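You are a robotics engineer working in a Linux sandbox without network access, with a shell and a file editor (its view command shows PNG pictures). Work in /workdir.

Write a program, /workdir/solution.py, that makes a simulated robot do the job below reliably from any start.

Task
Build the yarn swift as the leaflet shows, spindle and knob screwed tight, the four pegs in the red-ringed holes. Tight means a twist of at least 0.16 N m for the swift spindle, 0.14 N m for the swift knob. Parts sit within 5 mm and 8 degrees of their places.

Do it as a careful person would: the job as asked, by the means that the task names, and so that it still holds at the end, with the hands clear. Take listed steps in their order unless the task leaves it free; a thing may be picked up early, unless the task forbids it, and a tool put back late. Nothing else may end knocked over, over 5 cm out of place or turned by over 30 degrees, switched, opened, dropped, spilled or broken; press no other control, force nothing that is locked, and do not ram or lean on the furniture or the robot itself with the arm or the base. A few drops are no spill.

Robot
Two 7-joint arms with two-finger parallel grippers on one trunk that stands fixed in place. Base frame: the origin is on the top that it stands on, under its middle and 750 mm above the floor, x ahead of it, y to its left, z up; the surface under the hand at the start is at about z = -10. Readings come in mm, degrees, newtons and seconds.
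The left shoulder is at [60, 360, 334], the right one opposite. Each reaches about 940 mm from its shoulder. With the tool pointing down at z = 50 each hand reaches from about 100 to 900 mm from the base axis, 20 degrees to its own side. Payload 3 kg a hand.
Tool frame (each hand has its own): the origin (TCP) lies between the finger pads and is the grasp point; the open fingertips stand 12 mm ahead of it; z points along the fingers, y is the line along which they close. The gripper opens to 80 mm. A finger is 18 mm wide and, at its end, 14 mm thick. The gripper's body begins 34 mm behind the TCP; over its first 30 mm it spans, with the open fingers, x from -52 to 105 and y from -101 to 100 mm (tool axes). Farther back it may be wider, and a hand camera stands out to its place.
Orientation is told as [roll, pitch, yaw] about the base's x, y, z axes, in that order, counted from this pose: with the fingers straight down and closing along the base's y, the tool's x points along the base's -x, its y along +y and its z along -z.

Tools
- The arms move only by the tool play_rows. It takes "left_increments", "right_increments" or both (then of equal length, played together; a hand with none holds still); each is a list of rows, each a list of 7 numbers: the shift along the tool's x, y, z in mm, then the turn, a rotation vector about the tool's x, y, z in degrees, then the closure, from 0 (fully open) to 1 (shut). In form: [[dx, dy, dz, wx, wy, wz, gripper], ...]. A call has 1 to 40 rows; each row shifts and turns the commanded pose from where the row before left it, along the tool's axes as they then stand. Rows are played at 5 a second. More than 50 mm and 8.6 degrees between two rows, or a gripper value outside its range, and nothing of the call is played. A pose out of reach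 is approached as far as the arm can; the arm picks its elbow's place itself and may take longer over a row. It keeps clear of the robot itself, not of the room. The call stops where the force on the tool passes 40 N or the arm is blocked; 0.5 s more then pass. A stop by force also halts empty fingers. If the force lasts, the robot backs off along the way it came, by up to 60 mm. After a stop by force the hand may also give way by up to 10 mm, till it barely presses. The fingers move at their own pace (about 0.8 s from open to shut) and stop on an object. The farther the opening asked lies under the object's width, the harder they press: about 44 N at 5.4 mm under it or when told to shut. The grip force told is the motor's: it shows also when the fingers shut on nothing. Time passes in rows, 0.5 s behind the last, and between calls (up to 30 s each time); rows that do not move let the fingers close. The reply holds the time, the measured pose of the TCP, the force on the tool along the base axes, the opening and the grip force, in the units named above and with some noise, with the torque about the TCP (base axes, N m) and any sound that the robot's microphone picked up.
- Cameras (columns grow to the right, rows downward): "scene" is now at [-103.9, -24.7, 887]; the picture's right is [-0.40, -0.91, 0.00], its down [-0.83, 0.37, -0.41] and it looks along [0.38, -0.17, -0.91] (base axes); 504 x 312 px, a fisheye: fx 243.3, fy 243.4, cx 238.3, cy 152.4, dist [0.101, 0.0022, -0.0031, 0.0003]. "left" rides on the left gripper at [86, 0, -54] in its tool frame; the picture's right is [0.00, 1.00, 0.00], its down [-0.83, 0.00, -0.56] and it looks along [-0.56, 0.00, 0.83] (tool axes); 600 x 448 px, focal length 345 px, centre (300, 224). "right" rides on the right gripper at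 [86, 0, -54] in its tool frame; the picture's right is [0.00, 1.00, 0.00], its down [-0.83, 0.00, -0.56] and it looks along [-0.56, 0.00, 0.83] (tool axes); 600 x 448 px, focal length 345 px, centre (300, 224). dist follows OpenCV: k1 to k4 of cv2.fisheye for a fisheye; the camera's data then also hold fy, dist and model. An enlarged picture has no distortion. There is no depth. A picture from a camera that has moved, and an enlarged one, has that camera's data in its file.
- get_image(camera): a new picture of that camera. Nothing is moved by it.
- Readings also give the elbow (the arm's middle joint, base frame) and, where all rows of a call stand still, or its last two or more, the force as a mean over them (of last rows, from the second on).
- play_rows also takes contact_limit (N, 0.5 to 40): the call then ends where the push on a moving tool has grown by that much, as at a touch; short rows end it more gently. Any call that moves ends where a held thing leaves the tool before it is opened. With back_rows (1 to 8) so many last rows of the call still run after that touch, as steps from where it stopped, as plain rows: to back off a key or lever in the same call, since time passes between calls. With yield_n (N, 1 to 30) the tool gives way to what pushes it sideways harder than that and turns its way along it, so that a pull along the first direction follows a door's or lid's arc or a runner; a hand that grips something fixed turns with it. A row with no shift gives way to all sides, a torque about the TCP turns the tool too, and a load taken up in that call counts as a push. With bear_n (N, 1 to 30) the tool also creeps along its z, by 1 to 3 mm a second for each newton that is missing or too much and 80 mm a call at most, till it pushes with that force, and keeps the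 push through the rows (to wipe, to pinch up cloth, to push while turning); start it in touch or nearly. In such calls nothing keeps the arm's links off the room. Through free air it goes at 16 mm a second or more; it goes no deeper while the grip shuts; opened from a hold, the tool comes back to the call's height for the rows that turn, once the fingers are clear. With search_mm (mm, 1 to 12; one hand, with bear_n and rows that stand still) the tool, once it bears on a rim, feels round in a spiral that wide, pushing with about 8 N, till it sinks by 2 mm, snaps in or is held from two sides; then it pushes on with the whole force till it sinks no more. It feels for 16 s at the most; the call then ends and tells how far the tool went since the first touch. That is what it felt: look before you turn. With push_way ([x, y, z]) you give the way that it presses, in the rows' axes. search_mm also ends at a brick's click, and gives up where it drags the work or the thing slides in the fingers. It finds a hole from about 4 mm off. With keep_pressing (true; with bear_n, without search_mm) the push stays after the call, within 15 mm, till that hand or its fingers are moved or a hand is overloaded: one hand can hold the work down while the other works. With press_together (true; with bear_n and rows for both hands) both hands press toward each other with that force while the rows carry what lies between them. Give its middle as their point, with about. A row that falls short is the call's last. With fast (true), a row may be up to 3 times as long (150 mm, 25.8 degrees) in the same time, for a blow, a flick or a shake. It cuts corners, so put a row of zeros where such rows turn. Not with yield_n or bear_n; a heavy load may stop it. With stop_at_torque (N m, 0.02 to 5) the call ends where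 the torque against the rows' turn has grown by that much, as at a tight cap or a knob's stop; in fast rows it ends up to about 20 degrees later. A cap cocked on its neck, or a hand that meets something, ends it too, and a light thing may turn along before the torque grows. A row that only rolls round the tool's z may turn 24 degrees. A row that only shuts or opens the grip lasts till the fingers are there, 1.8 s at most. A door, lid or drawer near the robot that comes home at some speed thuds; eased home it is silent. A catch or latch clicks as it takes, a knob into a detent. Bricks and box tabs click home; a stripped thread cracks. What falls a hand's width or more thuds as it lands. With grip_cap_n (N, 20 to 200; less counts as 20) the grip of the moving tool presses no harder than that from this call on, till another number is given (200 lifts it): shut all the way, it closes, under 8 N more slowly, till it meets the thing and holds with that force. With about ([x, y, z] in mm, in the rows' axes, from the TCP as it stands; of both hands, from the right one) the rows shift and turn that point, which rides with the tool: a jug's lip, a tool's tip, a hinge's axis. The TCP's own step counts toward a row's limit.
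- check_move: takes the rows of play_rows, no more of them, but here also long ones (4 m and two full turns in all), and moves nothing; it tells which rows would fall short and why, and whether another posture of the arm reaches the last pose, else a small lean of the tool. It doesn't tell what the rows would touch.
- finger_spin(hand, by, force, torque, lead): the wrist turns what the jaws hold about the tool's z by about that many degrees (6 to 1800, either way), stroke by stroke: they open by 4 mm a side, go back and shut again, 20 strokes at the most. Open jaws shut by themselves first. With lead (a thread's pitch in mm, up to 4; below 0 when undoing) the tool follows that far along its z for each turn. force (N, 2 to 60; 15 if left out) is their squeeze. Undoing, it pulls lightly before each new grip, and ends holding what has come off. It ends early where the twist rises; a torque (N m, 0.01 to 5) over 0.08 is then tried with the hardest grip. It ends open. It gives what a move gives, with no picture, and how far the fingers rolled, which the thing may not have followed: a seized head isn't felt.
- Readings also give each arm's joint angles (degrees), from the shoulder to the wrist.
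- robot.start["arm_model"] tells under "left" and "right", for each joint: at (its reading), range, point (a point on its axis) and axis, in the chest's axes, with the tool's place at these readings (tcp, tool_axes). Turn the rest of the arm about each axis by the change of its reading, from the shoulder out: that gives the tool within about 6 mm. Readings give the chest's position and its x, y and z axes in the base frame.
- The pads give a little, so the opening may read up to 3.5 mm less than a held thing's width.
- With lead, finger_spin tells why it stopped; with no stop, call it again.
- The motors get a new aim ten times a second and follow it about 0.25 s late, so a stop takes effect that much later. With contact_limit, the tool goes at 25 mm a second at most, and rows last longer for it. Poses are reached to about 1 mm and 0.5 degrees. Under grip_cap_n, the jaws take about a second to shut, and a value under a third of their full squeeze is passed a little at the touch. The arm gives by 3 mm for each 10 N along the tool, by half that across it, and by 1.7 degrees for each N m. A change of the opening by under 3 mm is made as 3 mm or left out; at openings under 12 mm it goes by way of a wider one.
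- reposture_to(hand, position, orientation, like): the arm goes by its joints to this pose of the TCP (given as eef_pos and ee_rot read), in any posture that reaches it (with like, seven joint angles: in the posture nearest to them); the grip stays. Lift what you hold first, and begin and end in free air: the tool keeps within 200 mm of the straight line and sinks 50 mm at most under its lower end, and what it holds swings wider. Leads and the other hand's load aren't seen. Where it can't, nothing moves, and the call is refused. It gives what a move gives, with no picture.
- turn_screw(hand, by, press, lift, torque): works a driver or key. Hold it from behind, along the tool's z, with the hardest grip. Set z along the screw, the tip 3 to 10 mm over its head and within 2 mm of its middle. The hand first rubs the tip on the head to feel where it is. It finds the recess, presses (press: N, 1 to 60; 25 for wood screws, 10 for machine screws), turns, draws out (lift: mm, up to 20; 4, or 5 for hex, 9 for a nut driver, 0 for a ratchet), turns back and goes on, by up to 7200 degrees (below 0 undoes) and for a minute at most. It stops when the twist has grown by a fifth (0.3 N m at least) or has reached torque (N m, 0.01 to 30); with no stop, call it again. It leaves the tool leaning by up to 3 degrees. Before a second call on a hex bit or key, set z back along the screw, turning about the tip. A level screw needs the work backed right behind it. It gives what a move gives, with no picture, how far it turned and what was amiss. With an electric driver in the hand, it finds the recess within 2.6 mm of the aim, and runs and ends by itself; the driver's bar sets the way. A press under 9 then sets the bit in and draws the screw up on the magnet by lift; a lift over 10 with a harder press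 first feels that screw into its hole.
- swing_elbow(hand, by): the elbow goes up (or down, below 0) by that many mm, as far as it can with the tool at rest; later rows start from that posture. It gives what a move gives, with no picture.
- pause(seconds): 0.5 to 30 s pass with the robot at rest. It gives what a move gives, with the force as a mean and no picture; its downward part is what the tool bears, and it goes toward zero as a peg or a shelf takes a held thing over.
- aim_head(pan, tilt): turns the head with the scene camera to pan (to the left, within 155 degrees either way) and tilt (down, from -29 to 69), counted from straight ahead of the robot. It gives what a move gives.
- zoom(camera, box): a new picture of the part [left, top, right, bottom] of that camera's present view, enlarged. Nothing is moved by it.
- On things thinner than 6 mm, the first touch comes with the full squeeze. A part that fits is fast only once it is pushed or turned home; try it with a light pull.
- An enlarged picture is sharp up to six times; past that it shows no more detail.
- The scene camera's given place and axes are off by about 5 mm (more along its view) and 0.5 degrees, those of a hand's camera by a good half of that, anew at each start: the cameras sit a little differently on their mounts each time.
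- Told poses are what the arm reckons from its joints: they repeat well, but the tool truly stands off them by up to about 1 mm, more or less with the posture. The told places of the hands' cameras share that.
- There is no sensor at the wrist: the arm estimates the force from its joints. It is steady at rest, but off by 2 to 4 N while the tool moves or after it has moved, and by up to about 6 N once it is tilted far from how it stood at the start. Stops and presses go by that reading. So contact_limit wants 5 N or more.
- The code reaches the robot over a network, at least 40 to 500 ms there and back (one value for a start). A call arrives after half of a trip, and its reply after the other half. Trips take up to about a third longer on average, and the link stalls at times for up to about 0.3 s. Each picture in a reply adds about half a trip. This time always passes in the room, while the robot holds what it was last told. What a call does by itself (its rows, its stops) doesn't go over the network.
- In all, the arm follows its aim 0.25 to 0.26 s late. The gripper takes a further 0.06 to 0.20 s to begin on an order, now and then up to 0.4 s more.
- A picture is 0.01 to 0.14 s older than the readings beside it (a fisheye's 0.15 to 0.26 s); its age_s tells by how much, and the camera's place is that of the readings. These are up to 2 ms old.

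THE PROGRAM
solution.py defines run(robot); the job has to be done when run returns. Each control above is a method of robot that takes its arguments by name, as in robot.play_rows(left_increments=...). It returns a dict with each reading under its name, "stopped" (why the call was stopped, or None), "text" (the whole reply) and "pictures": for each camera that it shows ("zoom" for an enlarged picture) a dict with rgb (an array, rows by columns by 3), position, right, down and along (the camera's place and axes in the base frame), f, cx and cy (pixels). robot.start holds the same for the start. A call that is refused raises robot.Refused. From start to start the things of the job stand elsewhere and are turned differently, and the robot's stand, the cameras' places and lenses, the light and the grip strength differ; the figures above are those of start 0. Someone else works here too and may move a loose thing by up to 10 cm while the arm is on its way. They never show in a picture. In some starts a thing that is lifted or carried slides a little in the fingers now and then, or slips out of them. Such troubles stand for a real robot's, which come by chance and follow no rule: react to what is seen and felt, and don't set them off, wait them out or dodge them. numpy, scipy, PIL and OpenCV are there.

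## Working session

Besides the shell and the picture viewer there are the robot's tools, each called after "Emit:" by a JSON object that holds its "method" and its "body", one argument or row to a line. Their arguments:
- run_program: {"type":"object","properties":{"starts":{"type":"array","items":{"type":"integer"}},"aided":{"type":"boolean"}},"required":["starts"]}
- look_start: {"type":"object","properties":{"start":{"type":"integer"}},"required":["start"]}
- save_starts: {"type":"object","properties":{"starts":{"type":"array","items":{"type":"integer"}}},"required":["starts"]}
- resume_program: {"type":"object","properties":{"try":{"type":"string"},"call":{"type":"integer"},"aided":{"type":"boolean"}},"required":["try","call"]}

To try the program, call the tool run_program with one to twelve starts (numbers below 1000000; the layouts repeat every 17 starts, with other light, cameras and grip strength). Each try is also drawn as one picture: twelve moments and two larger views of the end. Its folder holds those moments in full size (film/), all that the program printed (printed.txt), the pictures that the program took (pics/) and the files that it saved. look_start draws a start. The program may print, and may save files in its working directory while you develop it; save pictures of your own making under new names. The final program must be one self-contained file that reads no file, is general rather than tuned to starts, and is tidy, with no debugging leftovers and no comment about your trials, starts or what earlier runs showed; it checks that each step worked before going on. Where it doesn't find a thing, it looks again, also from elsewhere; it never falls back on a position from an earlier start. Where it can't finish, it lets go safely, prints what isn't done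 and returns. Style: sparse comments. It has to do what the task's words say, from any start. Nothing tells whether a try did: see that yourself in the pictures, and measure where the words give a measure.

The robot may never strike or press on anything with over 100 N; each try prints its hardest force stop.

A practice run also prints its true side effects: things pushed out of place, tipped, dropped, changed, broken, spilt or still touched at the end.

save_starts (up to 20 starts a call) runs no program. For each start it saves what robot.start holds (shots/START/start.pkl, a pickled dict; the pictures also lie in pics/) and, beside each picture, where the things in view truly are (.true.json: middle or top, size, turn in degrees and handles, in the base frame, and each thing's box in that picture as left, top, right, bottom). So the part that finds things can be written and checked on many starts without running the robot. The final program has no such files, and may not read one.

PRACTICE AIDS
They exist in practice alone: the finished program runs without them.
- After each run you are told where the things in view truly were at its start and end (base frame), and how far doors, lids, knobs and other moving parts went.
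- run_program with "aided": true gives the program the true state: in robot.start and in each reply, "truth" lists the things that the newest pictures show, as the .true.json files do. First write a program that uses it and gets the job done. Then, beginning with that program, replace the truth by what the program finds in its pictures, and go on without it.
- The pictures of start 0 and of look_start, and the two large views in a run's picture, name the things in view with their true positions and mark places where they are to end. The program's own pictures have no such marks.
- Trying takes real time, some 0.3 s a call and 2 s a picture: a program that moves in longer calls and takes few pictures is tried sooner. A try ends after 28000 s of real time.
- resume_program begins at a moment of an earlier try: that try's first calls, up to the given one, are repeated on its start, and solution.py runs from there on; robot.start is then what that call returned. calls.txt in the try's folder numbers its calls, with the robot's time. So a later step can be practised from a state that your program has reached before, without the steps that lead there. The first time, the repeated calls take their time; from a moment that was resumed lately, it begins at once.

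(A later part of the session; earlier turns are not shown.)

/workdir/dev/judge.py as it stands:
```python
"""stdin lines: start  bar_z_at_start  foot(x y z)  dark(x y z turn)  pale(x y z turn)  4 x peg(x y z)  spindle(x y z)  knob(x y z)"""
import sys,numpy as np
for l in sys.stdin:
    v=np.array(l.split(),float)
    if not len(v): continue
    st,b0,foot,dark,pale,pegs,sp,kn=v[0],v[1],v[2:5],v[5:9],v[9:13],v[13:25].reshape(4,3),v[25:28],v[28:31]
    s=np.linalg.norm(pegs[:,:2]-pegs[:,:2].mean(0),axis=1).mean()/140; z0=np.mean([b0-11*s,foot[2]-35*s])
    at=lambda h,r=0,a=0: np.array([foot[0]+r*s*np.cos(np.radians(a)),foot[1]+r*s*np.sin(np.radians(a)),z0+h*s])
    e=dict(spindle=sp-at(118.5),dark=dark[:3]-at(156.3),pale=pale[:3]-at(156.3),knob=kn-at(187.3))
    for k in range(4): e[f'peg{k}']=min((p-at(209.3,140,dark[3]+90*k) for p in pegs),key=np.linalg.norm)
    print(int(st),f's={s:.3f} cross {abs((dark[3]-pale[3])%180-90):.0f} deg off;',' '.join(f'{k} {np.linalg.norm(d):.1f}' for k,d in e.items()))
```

Emit:
{"method": "run_program", "body": {
  "starts": [274,275,276,277,278,281]
}}

```text
start 274: the program ran to its end; ended at 1117 s after 708 calls; force stops 0; side effects: none; picture: runs/083_start274/film.png
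truly, at the start (base frame, mm): limestone swift foot middle [361.0, 22.0, 30.0], turned 120.0 degrees; brass washer middle [178.0, -97.0, 21.0], turned -131.0 degrees; dark swift arm middle [410.0, 174.0, 6.0], turned -40.0 degrees; pale swift arm middle [428.0, 384.0, 6.0], turned 169.0 degrees; skein peg middle [69.0, -130.0, 58.0], turned -136.0 degrees; skein peg middle [34.0, -165.0, 58.0], turned -136.0 degrees; skein peg middle [-2.0, -200.0, 58.0], turned -136.0 degrees; skein peg middle [-37.0, -234.0, 58.0], turned -136.0 degrees; swift spindle middle [165.0, 43.0, 13.0], turned -135.0 degrees; swift knob middle [129.0, -208.0, 13.0], turned -165.0 degrees; leaflet middle [289.0, -412.0, 136.0], turned -123.0 degrees
truly, at the end (base frame, mm): limestone swift foot middle [361.0, 22.0, 30.0], turned 120.0 degrees; brass washer middle [361.0, 23.0, 137.0], turned 79.0 degrees; dark swift arm middle [360.0, 22.0, 150.0], turned -105.0 degrees; pale swift arm middle [361.0, 23.0, 150.0], turned 165.0 degrees; skein peg middle [228.0, 58.0, 203.0], turned -150.0 degrees; skein peg middle [396.0, 154.0, 203.0], turned -1.0 degrees; skein peg middle [325.0, -109.0, 203.0], turned 89.0 degrees; skein peg middle [494.0, -13.0, 203.0], turned -29.0 degrees; swift spindle middle [361.0, 22.0, 113.0], turned 118.0 degrees; swift knob middle [361.0, 22.0, 181.0], turned -91.0 degrees
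The spindle is tight: it withstands 0.22 N m.
The knob is tight: it withstands 0.24 N m.
Trying again: the left arm was stopped on its way (stopped (left hand): the held thing left the tool; the commanded pose is now the measured one).
The peg has left the left hand.
The swift is built.

start 275: the program ran to its end; ended at 1071 s after 684 calls; force stops 0; side effects: none; picture: runs/083_start275/film.png
truly, at the start (base frame, mm): limestone swift foot middle [357.0, 127.0, 28.0], turned 87.0 degrees; brass washer middle [272.0, -65.0, 20.0], turned -77.0 degrees; dark swift arm middle [319.0, 285.0, 6.0], turned -174.0 degrees; pale swift arm middle [368.0, 454.0, 6.0], turned 175.0 degrees; skein peg middle [90.0, -72.0, 54.0], turned -57.0 degrees; skein peg middle [116.0, -111.0, 54.0], turned -57.0 degrees; skein peg middle [141.0, -150.0, 54.0], turned -57.0 degrees; skein peg middle [167.0, -189.0, 54.0], turned -57.0 degrees; swift spindle middle [382.0, -141.0, 12.0], turned -79.0 degrees; swift knob middle [281.0, -147.0, 12.0], turned 67.0 degrees; leaflet middle [671.0, -177.0, 122.0], turned -104.0 degrees; washer block middle [272.0, -65.0, 10.0], turned -77.0 degrees
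truly, at the end (base frame, mm): limestone swift foot middle [356.0, 126.0, 28.0], turned 84.0 degrees; dark swift arm middle [356.0, 126.0, 141.0], turned -22.0 degrees; pale swift arm middle [356.0, 125.0, 141.0], turned 68.0 degrees; skein peg middle [405.0, 246.0, 190.0], turned -48.0 degrees; skein peg middle [474.0, 77.0, 191.0], turned -170.0 degrees; skein peg middle [306.0, 5.0, 190.0], turned -170.0 degrees; skein peg middle [238.0, 174.0, 191.0], turned -12.0 degrees; swift spindle middle [356.0, 126.0, 106.0], turned -83.0 degrees; swift knob middle [356.0, 126.0, 170.0], turned -27.0 degrees
The spindle is tight: it withstands 0.25 N m.
The knob is tight: it withstands 0.20 N m.
The swift is built.

start 276: the program ran to its end; ended at 1230 s after 624 calls; force stops 0; side effects: none; picture: runs/083_start276/film.png
truly, at the start (base frame, mm): limestone swift foot middle [198.0, 162.0, 32.0], turned 159.0 degrees; brass washer middle [432.0, 9.0, 23.0], turned -58.0 degrees; dark swift arm middle [354.0, 406.0, 7.0], turned 173.0 degrees; pale swift arm middle [479.0, 548.0, 7.0], turned -177.0 degrees; skein peg middle [264.0, -20.0, 63.0], turned -85.0 degrees; skein peg middle [268.0, -74.0, 63.0], turned -85.0 degrees; skein peg middle [273.0, -128.0, 63.0], turned -85.0 degrees; skein peg middle [278.0, -182.0, 63.0], turned -85.0 degrees; swift spindle middle [405.0, -155.0, 14.0], turned -107.0 degrees; swift knob middle [188.0, -2.0, 14.0], turned -47.0 degrees; leaflet middle [688.0, -143.0, 126.0], turned -78.0 degrees; washer block middle [432.0, 9.0, 12.0], turned -58.0 degrees
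truly, at the end (base frame, mm): limestone swift foot middle [198.0, 162.0, 32.0], turned 159.0 degrees; dark swift arm middle [198.0, 162.0, 164.0], turned 72.0 degrees; pale swift arm middle [198.0, 162.0, 164.0], turned 162.0 degrees; skein peg middle [244.0, 305.0, 221.0], turned -72.0 degrees; skein peg middle [55.0, 209.0, 221.0], turned 166.0 degrees; skein peg middle [152.0, 20.0, 221.0], turned -104.0 degrees; skein peg middle [342.0, 116.0, 221.0], turned -15.0 degrees; swift spindle middle [198.0, 162.0, 123.0], turned -109.0 degrees; swift knob middle [198.0, 162.0, 197.0], turned -50.0 degrees
The spindle is tight: it withstands 0.25 N m.
Trying again: the knob has moved.
Trying again: the knob cannot be reached.
The knob is tight: it withstands 0.39 N m.
The swift is built.

start 277: the program ran to its end; ended at 964 s after 609 calls; force stops 0; side effects: none; picture: runs/083_start277/film.png
truly, at the start (base frame, mm): limestone swift foot middle [386.0, 263.0, 30.0], turned -108.0 degrees; brass washer middle [450.0, 87.0, 21.0], turned -113.0 degrees; dark swift arm middle [333.0, 411.0, 5.0], turned 5.0 degrees; pale swift arm middle [383.0, 562.0, 5.0], turned 20.0 degrees; skein peg middle [160.0, 39.0, 59.0], turned -104.0 degrees; skein peg middle [147.0, -11.0, 59.0], turned -104.0 degrees; skein peg middle [135.0, -61.0, 59.0], turned -104.0 degrees; skein peg middle [122.0, -111.0, 59.0], turned -104.0 degrees; swift spindle middle [438.0, -66.0, 13.0], turned 91.0 degrees; swift knob middle [241.0, 192.0, 13.0], turned -5.0 degrees; leaflet middle [664.0, 66.0, 122.0], turned -79.0 degrees; washer block middle [450.0, 87.0, 11.0], turned -113.0 degrees
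truly, at the end (base frame, mm): limestone swift foot middle [386.0, 263.0, 30.0], turned -108.0 degrees; dark swift arm middle [386.0, 264.0, 154.0], turned -119.0 degrees; pale swift arm middle [386.0, 264.0, 154.0], turned -29.0 degrees; skein peg middle [263.0, 332.0, 209.0], turned 136.0 degrees; skein peg middle [456.0, 388.0, 209.0], turned -45.0 degrees; skein peg middle [317.0, 141.0, 209.0], turned 166.0 degrees; skein peg middle [511.0, 194.0, 209.0], turned 17.0 degrees; swift spindle middle [386.0, 263.0, 116.0], turned -76.0 degrees; swift knob middle [386.0, 263.0, 186.0], turned 135.0 degrees
The spindle is tight: it withstands 0.28 N m.
The knob is tight: it withstands 0.39 N m.
The swift is built.

start 278: the program ran to its end; ended at 1071 s after 685 calls; force stops 0; side effects: none; picture: runs/083_start278/film.png
truly, at the start (base frame, mm): limestone swift foot middle [259.0, -221.0, 28.0], turned 83.0 degrees; brass washer middle [385.0, -436.0, 20.0], turned -90.0 degrees; dark swift arm middle [359.0, -64.0, 5.0], turned 8.0 degrees; pale swift arm middle [251.0, 56.0, 5.0], turned -167.0 degrees; skein peg middle [277.0, -528.0, 56.0], turned -119.0 degrees; skein peg middle [253.0, -572.0, 56.0], turned -119.0 degrees; skein peg middle [229.0, -615.0, 56.0], turned -119.0 degrees; skein peg middle [205.0, -659.0, 56.0], turned -119.0 degrees; swift spindle middle [453.0, -250.0, 12.0], turned 175.0 degrees; swift knob middle [448.0, -554.0, 12.0], turned -109.0 degrees; peg block middle [241.0, -593.0, 4.0], turned -119.0 degrees
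truly, at the end (base frame, mm): limestone swift foot middle [258.0, -221.0, 28.0], turned 83.0 degrees; brass washer middle [259.0, -220.0, 136.0], turned -60.0 degrees; dark swift arm middle [259.0, -220.0, 149.0], turned -2.0 degrees; pale swift arm middle [259.0, -220.0, 149.0], turned 88.0 degrees; skein peg middle [253.0, -357.0, 202.0], turned -88.0 degrees; skein peg middle [121.0, -216.0, 202.0], turned -1.0 degrees; skein peg middle [265.0, -83.0, 202.0], turned 29.0 degrees; skein peg middle [396.0, -225.0, 202.0], turned 177.0 degrees; swift spindle middle [258.0, -221.0, 111.0], turned -115.0 degrees; swift knob middle [258.0, -221.0, 180.0], turned 54.0 degrees
The spindle is tight: it withstands 0.27 N m.
The knob is tight: it withstands 0.27 N m.
The swift is built.

start 281: the program ran to its end; ended at 1099 s after 618 calls; force stops 0; side effects: none; picture: runs/083_start281/film.png
truly, at the start (base frame, mm): limestone swift foot middle [504.0, 81.0, 25.0], turned 179.0 degrees; brass washer middle [394.0, -140.0, 16.0], turned -83.0 degrees; dark swift arm middle [530.0, 217.0, 1.0], turned -1.0 degrees; pale swift arm middle [444.0, 389.0, 1.0], turned 20.0 degrees; skein peg middle [172.0, -148.0, 52.0], turned -91.0 degrees; skein peg middle [170.0, -197.0, 52.0], turned -91.0 degrees; skein peg middle [169.0, -246.0, 52.0], turned -91.0 degrees; skein peg middle [168.0, -295.0, 52.0], turned -91.0 degrees; swift spindle middle [245.0, -28.0, 8.0], turned 0.0 degrees; swift knob middle [231.0, 125.0, 8.0], turned 145.0 degrees; leaflet middle [629.0, -290.0, 132.0], turned -87.0 degrees; washer block middle [394.0, -140.0, 6.0], turned -83.0 degrees
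truly, at the end (base frame, mm): limestone swift foot middle [504.0, 81.0, 25.0], turned 179.0 degrees; dark swift arm middle [504.0, 80.0, 144.0], turned -15.0 degrees; pale swift arm middle [504.0, 80.0, 144.0], turned -105.0 degrees; skein peg middle [372.0, 115.0, 196.0], turned -164.0 degrees; skein peg middle [469.0, -52.0, 196.0], turned 13.0 degrees; skein peg middle [636.0, 45.0, 196.0], turned -169.0 degrees; skein peg middle [538.0, 213.0, 196.0], turned -133.0 degrees; swift spindle middle [504.0, 81.0, 107.0], turned -83.0 degrees; swift knob middle [504.0, 81.0, 175.0], turned 121.0 degrees
The spindle is tight: it withstands 0.28 N m.
The knob is tight: it withstands 0.22 N m.
The swift is built.
```

```bash
cd /workdir; python dev/judge.py <<'E'
274 6 361 22 30 360 22 150 -105 361 23 150 165 228 58 203 396 154 203 325 -109 203 494 -13 203 361 22 113 361 22 181
275 6 356 126 28 356 126 141 -22 356 125 141 68 405 246 190 474 77 191 306 5 190 238 174 191 356 126 106 356 126 170
276 7 198 162 32 198 162 164 72 198 162 164 162 244 305 221 55 209 221 152 20 221 342 116 221 198 162 123 198 162 197
277 5 386 263 30 386 264 154 -119 386 264 154 -29 263 332 209 456 388 209 317 141 209 511 194 209 386 263 116 386 263 186
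278 5 258 -221 28 259 -220 149 -2 259 -220 149 88 253 -357 202 121 -216 202 265 -83 202 396 -225 202 258 -221 111 258 -221 180
281 1 504 81 25 504 80 144 -15 504 80 144 -105 372 115 196 469 -52 196 636 45 196 538 213 196 504 81 107 504 81 175
E
```

```text
274 s=0.978 cross 0 deg off; spindle 1.6 dark 1.9 pale 1.9 knob 2.3 peg0 3.1 peg1 2.9 peg2 2.8 peg3 2.9
275 s=0.921 cross 0 deg off; spindle 1.1 dark 1.2 pale 1.6 knob 1.7 peg0 3.0 peg1 1.7 peg2 2.9 peg3 2.7
276 s=1.074 cross 0 deg off; spindle 1.0 dark 1.4 pale 1.4 knob 1.1 peg0 1.6 peg1 1.6 peg2 1.8 peg3 1.9
277 s=1.013 cross 0 deg off; spindle 1.8 dark 1.8 pale 1.8 knob 2.1 peg0 3.5 peg1 3.0 peg2 3.2 peg3 3.0
278 s=0.981 cross 0 deg off; spindle 0.8 dark 2.2 pale 2.2 knob 2.3 peg0 2.9 peg1 3.6 peg2 2.7 peg3 3.0
281 s=0.977 cross 0 deg off; spindle 0.7 dark 1.3 pale 1.3 knob 1.5 peg0 1.2 peg1 1.7 peg2 1.7 peg3 1.4
```

Emit:
{"method": "run_program", "body": {
  "starts": [280,282,283,284,285,286]
}}

```text
start 280: the program ran to its end; ended at 891 s after 573 calls; force stops 0; side effects: none; picture: runs/084_start280/film.png
truly, at the start (base frame, mm): limestone swift foot middle [325.0, 18.0, 35.0], turned -12.0 degrees; brass washer middle [365.0, -145.0, 26.0], turned -87.0 degrees; dark swift arm middle [374.0, 189.0, 10.0], turned -7.0 degrees; pale swift arm middle [494.0, 312.0, 10.0], turned 10.0 degrees; skein peg middle [267.0, -263.0, 63.0], turned -101.0 degrees; skein peg middle [257.0, -313.0, 63.0], turned -101.0 degrees; skein peg middle [248.0, -363.0, 63.0], turned -101.0 degrees; swift spindle middle [424.0, -254.0, 18.0], turned -167.0 degrees; swift knob middle [86.0, -188.0, 18.0], turned 7.0 degrees; leaflet middle [624.0, -361.0, 136.0], turned -90.0 degrees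; peg block middle [253.0, -338.0, 10.0], turned -101.0 degrees; washer block middle [365.0, -145.0, 16.0], turned -87.0 degrees
truly, at the end (base frame, mm): limestone swift foot middle [324.0, 17.0, 35.0], turned -13.0 degrees; dark swift arm middle [324.0, 18.0, 158.0], turned -106.0 degrees; pale swift arm middle [324.0, 18.0, 158.0], turned 164.0 degrees; skein peg middle [363.0, 153.0, 212.0], turned -118.0 degrees; skein peg middle [190.0, 56.0, 212.0], turned 35.0 degrees; skein peg middle [286.0, -117.0, 212.0], turned -117.0 degrees; skein peg middle [460.0, -21.0, 211.0], turned 2.0 degrees; swift spindle middle [324.0, 17.0, 119.0], turned 150.0 degrees; swift knob middle [324.0, 17.0, 189.0], turned 104.0 degrees
The spindle is tight: it withstands 0.36 N m.
The knob is tight: it withstands 0.34 N m.
The swift is built.

start 282: the program ran to its end; ended at 1149 s after 630 calls; force stops 0; side effects: none; picture: runs/084_start282/film.png
truly, at the start (base frame, mm): limestone swift foot middle [225.0, 212.0, 27.0], turned -93.0 degrees; brass washer middle [485.0, -2.0, 18.0], turned -95.0 degrees; dark swift arm middle [416.0, 453.0, 3.0], turned -8.0 degrees; pale swift arm middle [446.0, 313.0, 3.0], turned -6.0 degrees; skein peg middle [169.0, -24.0, 55.0], turned -95.0 degrees; skein peg middle [165.0, -74.0, 55.0], turned -95.0 degrees; skein peg middle [161.0, -125.0, 55.0], turned -95.0 degrees; skein peg middle [156.0, -175.0, 55.0], turned -95.0 degrees; swift spindle middle [441.0, 158.0, 10.0], turned 68.0 degrees; swift knob middle [337.0, -8.0, 10.0], turned -145.0 degrees; washer block middle [485.0, -2.0, 8.0], turned -95.0 degrees; leaflet middle [635.0, -274.0, 116.0], turned -108.0 degrees
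truly, at the end (base frame, mm): limestone swift foot middle [225.0, 212.0, 27.0], turned -93.0 degrees; dark swift arm middle [224.0, 213.0, 150.0], turned -91.0 degrees; pale swift arm middle [224.0, 212.0, 150.0], turned 179.0 degrees; skein peg middle [83.0, 215.0, 204.0], turned -157.0 degrees; skein peg middle [226.0, 352.0, 204.0], turned -156.0 degrees; skein peg middle [222.0, 72.0, 204.0], turned -95.0 degrees; skein peg middle [364.0, 210.0, 204.0], turned -124.0 degrees; swift spindle middle [225.0, 212.0, 112.0], turned -27.0 degrees; swift knob middle [225.0, 212.0, 181.0], turned -51.0 degrees
The spindle is tight: it withstands 0.26 N m.
The knob is tight: it withstands 0.31 N m.
Trying again: the right hand did not get through.
Trying again: the right hand did not get through.
The swift is built.

start 283: the program ran to its end; ended at 1057 s after 659 calls; force stops 0; side effects: none; picture: runs/084_start283/film.png
truly, at the start (base frame, mm): limestone swift foot middle [168.0, 168.0, 33.0], turned 80.0 degrees; brass washer middle [340.0, 24.0, 24.0], turned -97.0 degrees; dark swift arm middle [334.0, 345.0, 9.0], turned 0.0 degrees; pale swift arm middle [320.0, 481.0, 9.0], turned 177.0 degrees; skein peg middle [203.0, 0.0, 61.0], turned -84.0 degrees; skein peg middle [208.0, -50.0, 61.0], turned -84.0 degrees; skein peg middle [213.0, -101.0, 61.0], turned -84.0 degrees; skein peg middle [218.0, -151.0, 61.0], turned -84.0 degrees; swift spindle middle [428.0, 103.0, 16.0], turned -100.0 degrees; swift knob middle [108.0, -147.0, 16.0], turned -132.0 degrees; leaflet middle [655.0, -86.0, 141.0], turned -91.0 degrees; washer block middle [340.0, 24.0, 14.0], turned -97.0 degrees; peg block middle [211.0, -76.0,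 8.0], turned -84.0 degrees
truly, at the end (base frame, mm): limestone swift foot middle [168.0, 168.0, 33.0], turned 80.0 degrees; dark swift arm middle [167.0, 168.0, 155.0], turned -106.0 degrees; pale swift arm middle [167.0, 168.0, 155.0], turned 164.0 degrees; skein peg middle [205.0, 301.0, 209.0], turned -69.0 degrees; skein peg middle [32.0, 207.0, 208.0], turned -162.0 degrees; skein peg middle [302.0, 131.0, 208.0], turned 169.0 degrees; skein peg middle [130.0, 34.0, 208.0], turned -9.0 degrees; swift spindle middle [168.0, 168.0, 117.0], turned 176.0 degrees; swift knob middle [168.0, 168.0, 186.0], turned 21.0 degrees
The spindle is tight: it withstands 0.23 N m.
The knob is tight: it withstands 0.25 N m.
The swift is built.

start 284: the program ran to its end; ended at 1006 s after 616 calls; force stops 0; side effects: none; picture: runs/084_start284/film.png
truly, at the start (base frame, mm): limestone swift foot middle [311.0, 92.0, 28.0], turned -90.0 degrees; brass washer middle [360.0, -97.0, 18.0], turned -81.0 degrees; dark swift arm middle [322.0, 238.0, 3.0], turned -6.0 degrees; pale swift arm middle [544.0, 365.0, 3.0], turned 4.0 degrees; skein peg middle [239.0, -98.0, 56.0], turned -122.0 degrees; skein peg middle [211.0, -141.0, 56.0], turned -122.0 degrees; skein peg middle [184.0, -184.0, 56.0], turned -122.0 degrees; skein peg middle [156.0, -228.0, 56.0], turned -122.0 degrees; swift spindle middle [464.0, -186.0, 10.0], turned 93.0 degrees; swift knob middle [539.0, 61.0, 10.0], turned -107.0 degrees; leaflet middle [740.0, -190.0, 118.0], turned -91.0 degrees; washer block middle [360.0, -97.0, 8.0], turned -81.0 degrees
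truly, at the end (base frame, mm): limestone swift foot middle [311.0, 92.0, 28.0], turned -90.0 degrees; dark swift arm middle [310.0, 93.0, 152.0], turned -61.0 degrees; pale swift arm middle [310.0, 93.0, 152.0], turned -151.0 degrees; skein peg middle [240.0, 217.0, 206.0], turned -91.0 degrees; skein peg middle [187.0, 23.0, 206.0], turned -32.0 degrees; skein peg middle [380.0, -30.0, 206.0], turned 120.0 degrees; skein peg middle [433.0, 163.0, 206.0], turned -33.0 degrees; swift spindle middle [311.0, 92.0, 113.0], turned 77.0 degrees; swift knob middle [311.0, 92.0, 184.0], turned -120.0 degrees
The spindle is tight: it withstands 0.44 N m.
The knob is tight: it withstands 0.30 N m.
The swift is built.

start 285: the program ran to its end; ended at 983 s after 600 calls; force stops 0; side effects: none; picture: runs/084_start285/film.png
truly, at the start (base frame, mm): limestone swift foot middle [387.0, 166.0, 26.0], turned -174.0 degrees; brass washer middle [400.0, 4.0, 17.0], turned -129.0 degrees; dark swift arm middle [443.0, 288.0, 3.0], turned -3.0 degrees; pale swift arm middle [467.0, 454.0, 3.0], turned 24.0 degrees; skein peg middle [338.0, -193.0, 52.0], turned -111.0 degrees; skein peg middle [322.0, -237.0, 52.0], turned -111.0 degrees; skein peg middle [305.0, -280.0, 52.0], turned -111.0 degrees; skein peg middle [289.0, -324.0, 52.0], turned -111.0 degrees; swift spindle middle [239.0, 91.0, 10.0], turned -132.0 degrees; swift knob middle [291.0, -112.0, 10.0], turned -115.0 degrees; leaflet middle [571.0, -221.0, 136.0], turned -90.0 degrees; washer block middle [400.0, 4.0, 8.0], turned -129.0 degrees; peg block middle [314.0, -259.0, 3.0], turned -111.0 degrees
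truly, at the end (base frame, mm): limestone swift foot middle [388.0, 166.0, 26.0], turned -174.0 degrees; dark swift arm middle [389.0, 167.0, 139.0], turned 1.0 degrees; pale swift arm middle [389.0, 166.0, 139.0], turned -89.0 degrees; skein peg middle [519.0, 169.0, 188.0], turned -50.0 degrees; skein peg middle [386.0, 295.0, 189.0], turned -20.0 degrees; skein peg middle [392.0, 38.0, 189.0], turned -19.0 degrees; skein peg middle [260.0, 163.0, 189.0], turned -77.0 degrees; swift spindle middle [388.0, 166.0, 104.0], turned -11.0 degrees; swift knob middle [388.0, 166.0, 168.0], turned -18.0 degrees
The spindle is tight: it withstands 0.24 N m.
The knob is tight: it withstands 0.22 N m.
The swift is built.

start 286: the program ran to its end; ended at 1034 s after 618 calls; force stops 0; side effects: none; picture: runs/084_start286/film.png
truly, at the start (base frame, mm): limestone swift foot middle [408.0, -63.0, 34.0], turned -21.0 degrees; brass washer middle [364.0, -263.0, 25.0], turned -89.0 degrees; dark swift arm middle [358.0, 92.0, 10.0], turned 4.0 degrees; pale swift arm middle [194.0, 163.0, 10.0], turned 179.0 degrees; skein peg middle [205.0, -288.0, 63.0], turned -68.0 degrees; skein peg middle [224.0, -336.0, 63.0], turned -68.0 degrees; skein peg middle [243.0, -383.0, 63.0], turned -68.0 degrees; skein peg middle [262.0, -430.0, 63.0], turned -68.0 degrees; swift spindle middle [470.0, -256.0, 17.0], turned -135.0 degrees; swift knob middle [122.0, -64.0, 17.0], turned -157.0 degrees; leaflet middle [668.0, -418.0, 141.0], turned -89.0 degrees; washer block middle [364.0, -263.0, 15.0], turned -89.0 degrees; peg block middle [233.0, -359.0, 9.0], turned -68.0 degrees
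truly, at the end (base frame, mm): limestone swift foot middle [408.0, -63.0, 34.0], turned -21.0 degrees; dark swift arm middle [407.0, -63.0, 158.0], turned 64.0 degrees; pale swift arm middle [408.0, -63.0, 158.0], turned 154.0 degrees; skein peg middle [470.0, 64.0, 212.0], turned -157.0 degrees; skein peg middle [344.0, -190.0, 212.0], turned -154.0 degrees; skein peg middle [534.0, -125.0, 212.0], turned -125.0 degrees; skein peg middle [280.0, 0.0, 212.0], turned 20.0 degrees; swift spindle middle [408.0, -63.0, 119.0], turned 83.0 degrees; swift knob middle [408.0, -63.0, 189.0], turned -26.0 degrees
The spindle is tight: it withstands 0.26 N m.
The knob is tight: it withstands 0.21 N m.
Trying again: the left arm found no way.
Trying again: the left hand did not get through.
The swift is built.
```

```bash
cd /workdir; python dev/judge.py <<'E'
280 10 324 17 35 324 18 158 -106 324 18 158 164 363 153 212 190 56 212 286 -117 212 460 -21 211 324 17 119 324 17 189
282 3 225 212 27 224 213 150 -91 224 212 150 179 83 215 204 226 352 204 222 72 204 364 210 204 225 212 112 225 212 181
283 9 168 168 33 167 168 155 -106 167 168 155 164 205 301 209 32 207 208 302 131 208 130 34 208 168 168 117 168 168 186
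284 3 311 92 28 310 93 152 -61 310 93 152 -151 240 217 206 187 23 206 380 -30 206 433 163 206 311 92 113 311 92 184
285 3 388 166 26 389 167 139 1 389 166 139 -89 519 169 188 386 295 189 392 38 189 260 163 189 388 166 104 388 166 168
286 10 408 -63 34 407 -63 158 64 408 -63 158 154 470 64 212 344 -190 212 534 -125 212 280 0 212 408 -63 119 408 -63 189
E
```

```text
280 s=1.003 cross 0 deg off; spindle 0.7 dark 2.1 pale 2.1 knob 1.8 peg0 2.9 peg1 2.1 peg2 2.9 peg3 2.9
282 s=1.002 cross 0 deg off; spindle 1.3 dark 2.0 pale 1.8 knob 1.4 peg0 2.4 peg1 2.7 peg2 2.8 peg3 3.0
283 s=0.996 cross 0 deg off; spindle 0.9 dark 1.6 pale 1.6 knob 1.3 peg0 1.5 peg1 2.0 peg2 3.0 peg3 2.5
284 s=1.012 cross 0 deg off; spindle 0.8 dark 2.1 pale 2.1 knob 2.2 peg0 2.7 peg1 3.6 peg2 3.1 peg3 1.9
285 s=0.922 cross 0 deg off; spindle 1.5 dark 2.2 pale 1.9 knob 2.1 peg0 2.8 peg1 2.8 peg2 3.1 peg3 3.4
286 s=1.012 cross 0 deg off; spindle 0.4 dark 1.5 pale 1.1 knob 0.8 peg0 1.5 peg1 1.9 peg2 2.4 peg3 2.0
```

Emit:
{"method": "run_program", "body": {
  "starts": [287,288,289,290,296]
}}

```text
start 287: the program ran to its end; ended at 1292 s after 677 calls; force stops 0; side effects: none; picture: runs/085_start287/film.png
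truly, at the start (base frame, mm): limestone swift foot middle [357.0, 243.0, 35.0], turned 98.0 degrees; brass washer middle [350.0, 65.0, 26.0], turned -93.0 degrees; dark swift arm middle [373.0, 382.0, 11.0], turned 5.0 degrees; pale swift arm middle [295.0, 516.0, 11.0], turned -179.0 degrees; skein peg middle [147.0, -7.0, 64.0], turned -79.0 degrees; skein peg middle [157.0, -58.0, 64.0], turned -79.0 degrees; skein peg middle [167.0, -108.0, 64.0], turned -79.0 degrees; skein peg middle [176.0, -159.0, 64.0], turned -79.0 degrees; swift spindle middle [361.0, -59.0, 18.0], turned -107.0 degrees; swift knob middle [196.0, 253.0, 18.0], turned 179.0 degrees; washer block middle [350.0, 65.0, 16.0], turned -93.0 degrees; leaflet middle [621.0, -176.0, 126.0], turned -72.0 degrees; peg block middle [162.0, -83.0, 10.0], turned -79.0 degrees
truly, at the end (base frame, mm): limestone swift foot middle [357.0, 243.0, 35.0], turned 98.0 degrees; dark swift arm middle [356.0, 242.0, 160.0], turned -29.0 degrees; pale swift arm middle [356.0, 242.0, 160.0], turned -119.0 degrees; skein peg middle [232.0, 311.0, 216.0], turned -47.0 degrees; skein peg middle [426.0, 367.0, 215.0], turned -170.0 degrees; skein peg middle [481.0, 174.0, 215.0], turned 11.0 degrees; skein peg middle [286.0, 117.0, 215.0], turned -136.0 degrees; swift spindle middle [357.0, 243.0, 122.0], turned 65.0 degrees; swift knob middle [357.0, 243.0, 192.0], turned 45.0 degrees
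The spindle is tight: it withstands 0.22 N m.
Trying again: the dark arm slipped out.
The dark arm has left the left hand.
The knob is tight: it withstands 0.52 N m.
The swift is built.

start 288: the program ran to its end; ended at 950 s after 606 calls; force stops 0; side effects: none; picture: runs/085_start288/film.png
truly, at the start (base frame, mm): limestone swift foot middle [351.0, 133.0, 32.0], turned 8.0 degrees; brass washer middle [272.0, -21.0, 24.0], turned -96.0 degrees; dark swift arm middle [367.0, 295.0, 9.0], turned -179.0 degrees; pale swift arm middle [455.0, 378.0, 9.0], turned -11.0 degrees; skein peg middle [264.0, -152.0, 60.0], turned -66.0 degrees; skein peg middle [284.0, -197.0, 60.0], turned -66.0 degrees; skein peg middle [304.0, -243.0, 60.0], turned -66.0 degrees; skein peg middle [325.0, -288.0, 60.0], turned -66.0 degrees; swift spindle middle [497.0, -72.0, 16.0], turned -52.0 degrees; swift knob middle [500.0, 80.0, 16.0], turned 65.0 degrees; leaflet middle [705.0, -119.0, 134.0], turned -102.0 degrees; peg block middle [294.0, -220.0, 8.0], turned -66.0 degrees
truly, at the end (base frame, mm): limestone swift foot middle [351.0, 133.0, 32.0], turned 8.0 degrees; dark swift arm middle [351.0, 133.0, 153.0], turned -76.0 degrees; pale swift arm middle [351.0, 133.0, 153.0], turned 14.0 degrees; skein peg middle [219.0, 99.0, 206.0], turned -172.0 degrees; skein peg middle [385.0, 1.0, 206.0], turned 98.0 degrees; skein peg middle [484.0, 167.0, 206.0], turned 155.0 degrees; skein peg middle [318.0, 266.0, 206.0], turned -26.0 degrees; swift spindle middle [351.0, 133.0, 115.0], turned 47.0 degrees; swift knob middle [351.0, 133.0, 184.0], turned 44.0 degrees
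The spindle is tight: it withstands 0.27 N m.
The knob is tight: it withstands 0.35 N m.
The swift is built.

start 289: the program ran to its end; ended at 962 s after 624 calls; force stops 0; side effects: none; picture: runs/085_start289/film.png
truly, at the start (base frame, mm): limestone swift foot middle [281.0, -1.0, 27.0], turned 4.0 degrees; brass washer middle [466.0, -21.0, 18.0], turned -75.0 degrees; dark swift arm middle [333.0, 203.0, 2.0], turned 3.0 degrees; pale swift arm middle [383.0, 384.0, 2.0], turned 3.0 degrees; skein peg middle [278.0, -253.0, 57.0], turned -102.0 degrees; skein peg middle [267.0, -305.0, 57.0], turned -102.0 degrees; skein peg middle [255.0, -357.0, 57.0], turned -102.0 degrees; skein peg middle [244.0, -408.0, 57.0], turned -102.0 degrees; swift spindle middle [38.0, -211.0, 9.0], turned 63.0 degrees; swift knob middle [448.0, -295.0, 9.0], turned 8.0 degrees; washer block middle [466.0, -21.0, 7.0], turned -75.0 degrees; peg block middle [261.0, -331.0, 1.0], turned -102.0 degrees; leaflet middle [663.0, -336.0, 127.0], turned -100.0 degrees
truly, at the end (base frame, mm): limestone swift foot middle [281.0, -1.0, 27.0], turned 3.0 degrees; brass washer middle [281.0, -1.0, 142.0], turned -135.0 degrees; dark swift arm middle [281.0, 0.0, 156.0], turned -135.0 degrees; pale swift arm middle [280.0, 0.0, 156.0], turned -45.0 degrees; skein peg middle [384.0, 102.0, 213.0], turned -151.0 degrees; skein peg middle [177.0, 103.0, 212.0], turned -28.0 degrees; skein peg middle [177.0, -103.0, 213.0], turned 151.0 degrees; skein peg middle [385.0, -105.0, 212.0], turned -179.0 degrees; swift spindle middle [281.0, -1.0, 116.0], turned -84.0 degrees; swift knob middle [281.0, -1.0, 189.0], turned 141.0 degrees
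The spindle is tight: it withstands 0.37 N m.
The knob is tight: it withstands 0.38 N m.
The swift is built.

start 290: the program ran to its end; ended at 1039 s after 640 calls; force stops 0; side effects: none; picture: runs/085_start290/film.png
truly, at the start (base frame, mm): limestone swift foot middle [408.0, 264.0, 25.0], turned 91.0 degrees; brass washer middle [413.0, 108.0, 17.0], turned -70.0 degrees; dark swift arm middle [335.0, 427.0, 3.0], turned 13.0 degrees; pale swift arm middle [185.0, 520.0, 3.0], turned 0.0 degrees; skein peg middle [141.0, -7.0, 51.0], turned -86.0 degrees; skein peg middle [145.0, -53.0, 51.0], turned -86.0 degrees; skein peg middle [148.0, -100.0, 51.0], turned -86.0 degrees; skein peg middle [152.0, -146.0, 51.0], turned -86.0 degrees; swift spindle middle [387.0, -139.0, 10.0], turned 60.0 degrees; swift knob middle [234.0, 188.0, 10.0], turned 67.0 degrees; leaflet middle [658.0, 146.0, 119.0], turned -82.0 degrees; washer block middle [413.0, 108.0, 8.0], turned -70.0 degrees
truly, at the end (base frame, mm): limestone swift foot middle [408.0, 264.0, 25.0], turned 91.0 degrees; dark swift arm middle [408.0, 264.0, 138.0], turned -30.0 degrees; pale swift arm middle [408.0, 264.0, 138.0], turned 60.0 degrees; skein peg middle [298.0, 328.0, 188.0], turned -57.0 degrees; skein peg middle [472.0, 374.0, 187.0], turned 93.0 degrees; skein peg middle [344.0, 153.0, 187.0], turned 123.0 degrees; skein peg middle [519.0, 200.0, 187.0], turned -85.0 degrees; swift spindle middle [408.0, 264.0, 103.0], turned -48.0 degrees; swift knob middle [408.0, 264.0, 167.0], turned -48.0 degrees
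The spindle is tight: it withstands 0.30 N m.
Trying again: the pale arm slipped out.
The pale arm has left the left hand.
The knob is tight: it withstands 0.19 N m.
The swift is built.

start 296: the program ran to its end; ended at 475 s after 300 calls; force stops 0; side effects: none; picture: runs/085_start296/film.png
truly, at the start (base frame, mm): limestone swift foot middle [171.0, 53.0, 30.0], turned 6.0 degrees; brass washer middle [440.0, 65.0, 21.0], turned -124.0 degrees; dark swift arm middle [420.0, 254.0, 5.0], turned -4.0 degrees; pale swift arm middle [405.0, 406.0, 5.0], turned 22.0 degrees; skein peg middle [214.0, -151.0, 60.0], turned -96.0 degrees; skein peg middle [208.0, -204.0, 60.0], turned -96.0 degrees; skein peg middle [202.0, -256.0, 60.0], turned -96.0 degrees; skein peg middle [196.0, -308.0, 60.0], turned -96.0 degrees; swift spindle middle [440.0, -122.0, 12.0], turned -88.0 degrees; swift knob middle [442.0, -262.0, 12.0], turned -101.0 degrees; leaflet middle [626.0, -53.0, 120.0], turned -81.0 degrees; washer block middle [440.0, 65.0, 10.0], turned -124.0 degrees; peg block middle [205.0, -230.0, 4.0], turned -96.0 degrees
truly, at the end (base frame, mm): limestone swift foot middle [171.0, 53.0, 30.0], turned 6.0 degrees; brass washer middle [440.0, 65.0, 21.0], turned -124.0 degrees; dark swift arm middle [420.0, 254.0, 5.0], turned -4.0 degrees; pale swift arm middle [405.0, 406.0, 5.0], turned 22.0 degrees; skein peg middle [214.0, -151.0, 60.0], turned -96.0 degrees; skein peg middle [208.0, -204.0, 60.0], turned -96.0 degrees; skein peg middle [202.0, -256.0, 60.0], turned -96.0 degrees; skein peg middle [196.0, -308.0, 60.0], turned -96.0 degrees; swift spindle middle [517.0, -193.0, 12.0], turned -52.0 degrees;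 swift knob middle [442.0, -262.0, 12.0], turned -101.0 degrees
Trying again: the left arm was stopped on its way (stopped (left hand): the held thing left the tool; the commanded pose is now the measured one).
The spindle has left the left hand.
Trying again: the spindle cannot be reached.
Trying again: the spindle cannot be reached.
Trying again: the spindle cannot be reached.
Trying again: the spindle cannot be reached.
Trying again: the spindle cannot be reached.
Trying again: the spindle cannot be taken.
Trying again: the spindle was not found.
Trying again: the spindle cannot be reached.
Trying again: the spindle cannot be reached.
Trying again: the spindle cannot be reached.
Trying again: the spindle cannot be reached.
Trying again: the spindle cannot be reached.
Trying again: the spindle cannot be taken.
Trying again: the spindle was not found.
Stopped: the spindle cannot be reached. Not fitted: spindle, washer, dark arm, pale arm, knob, peg, peg, peg, peg.
```

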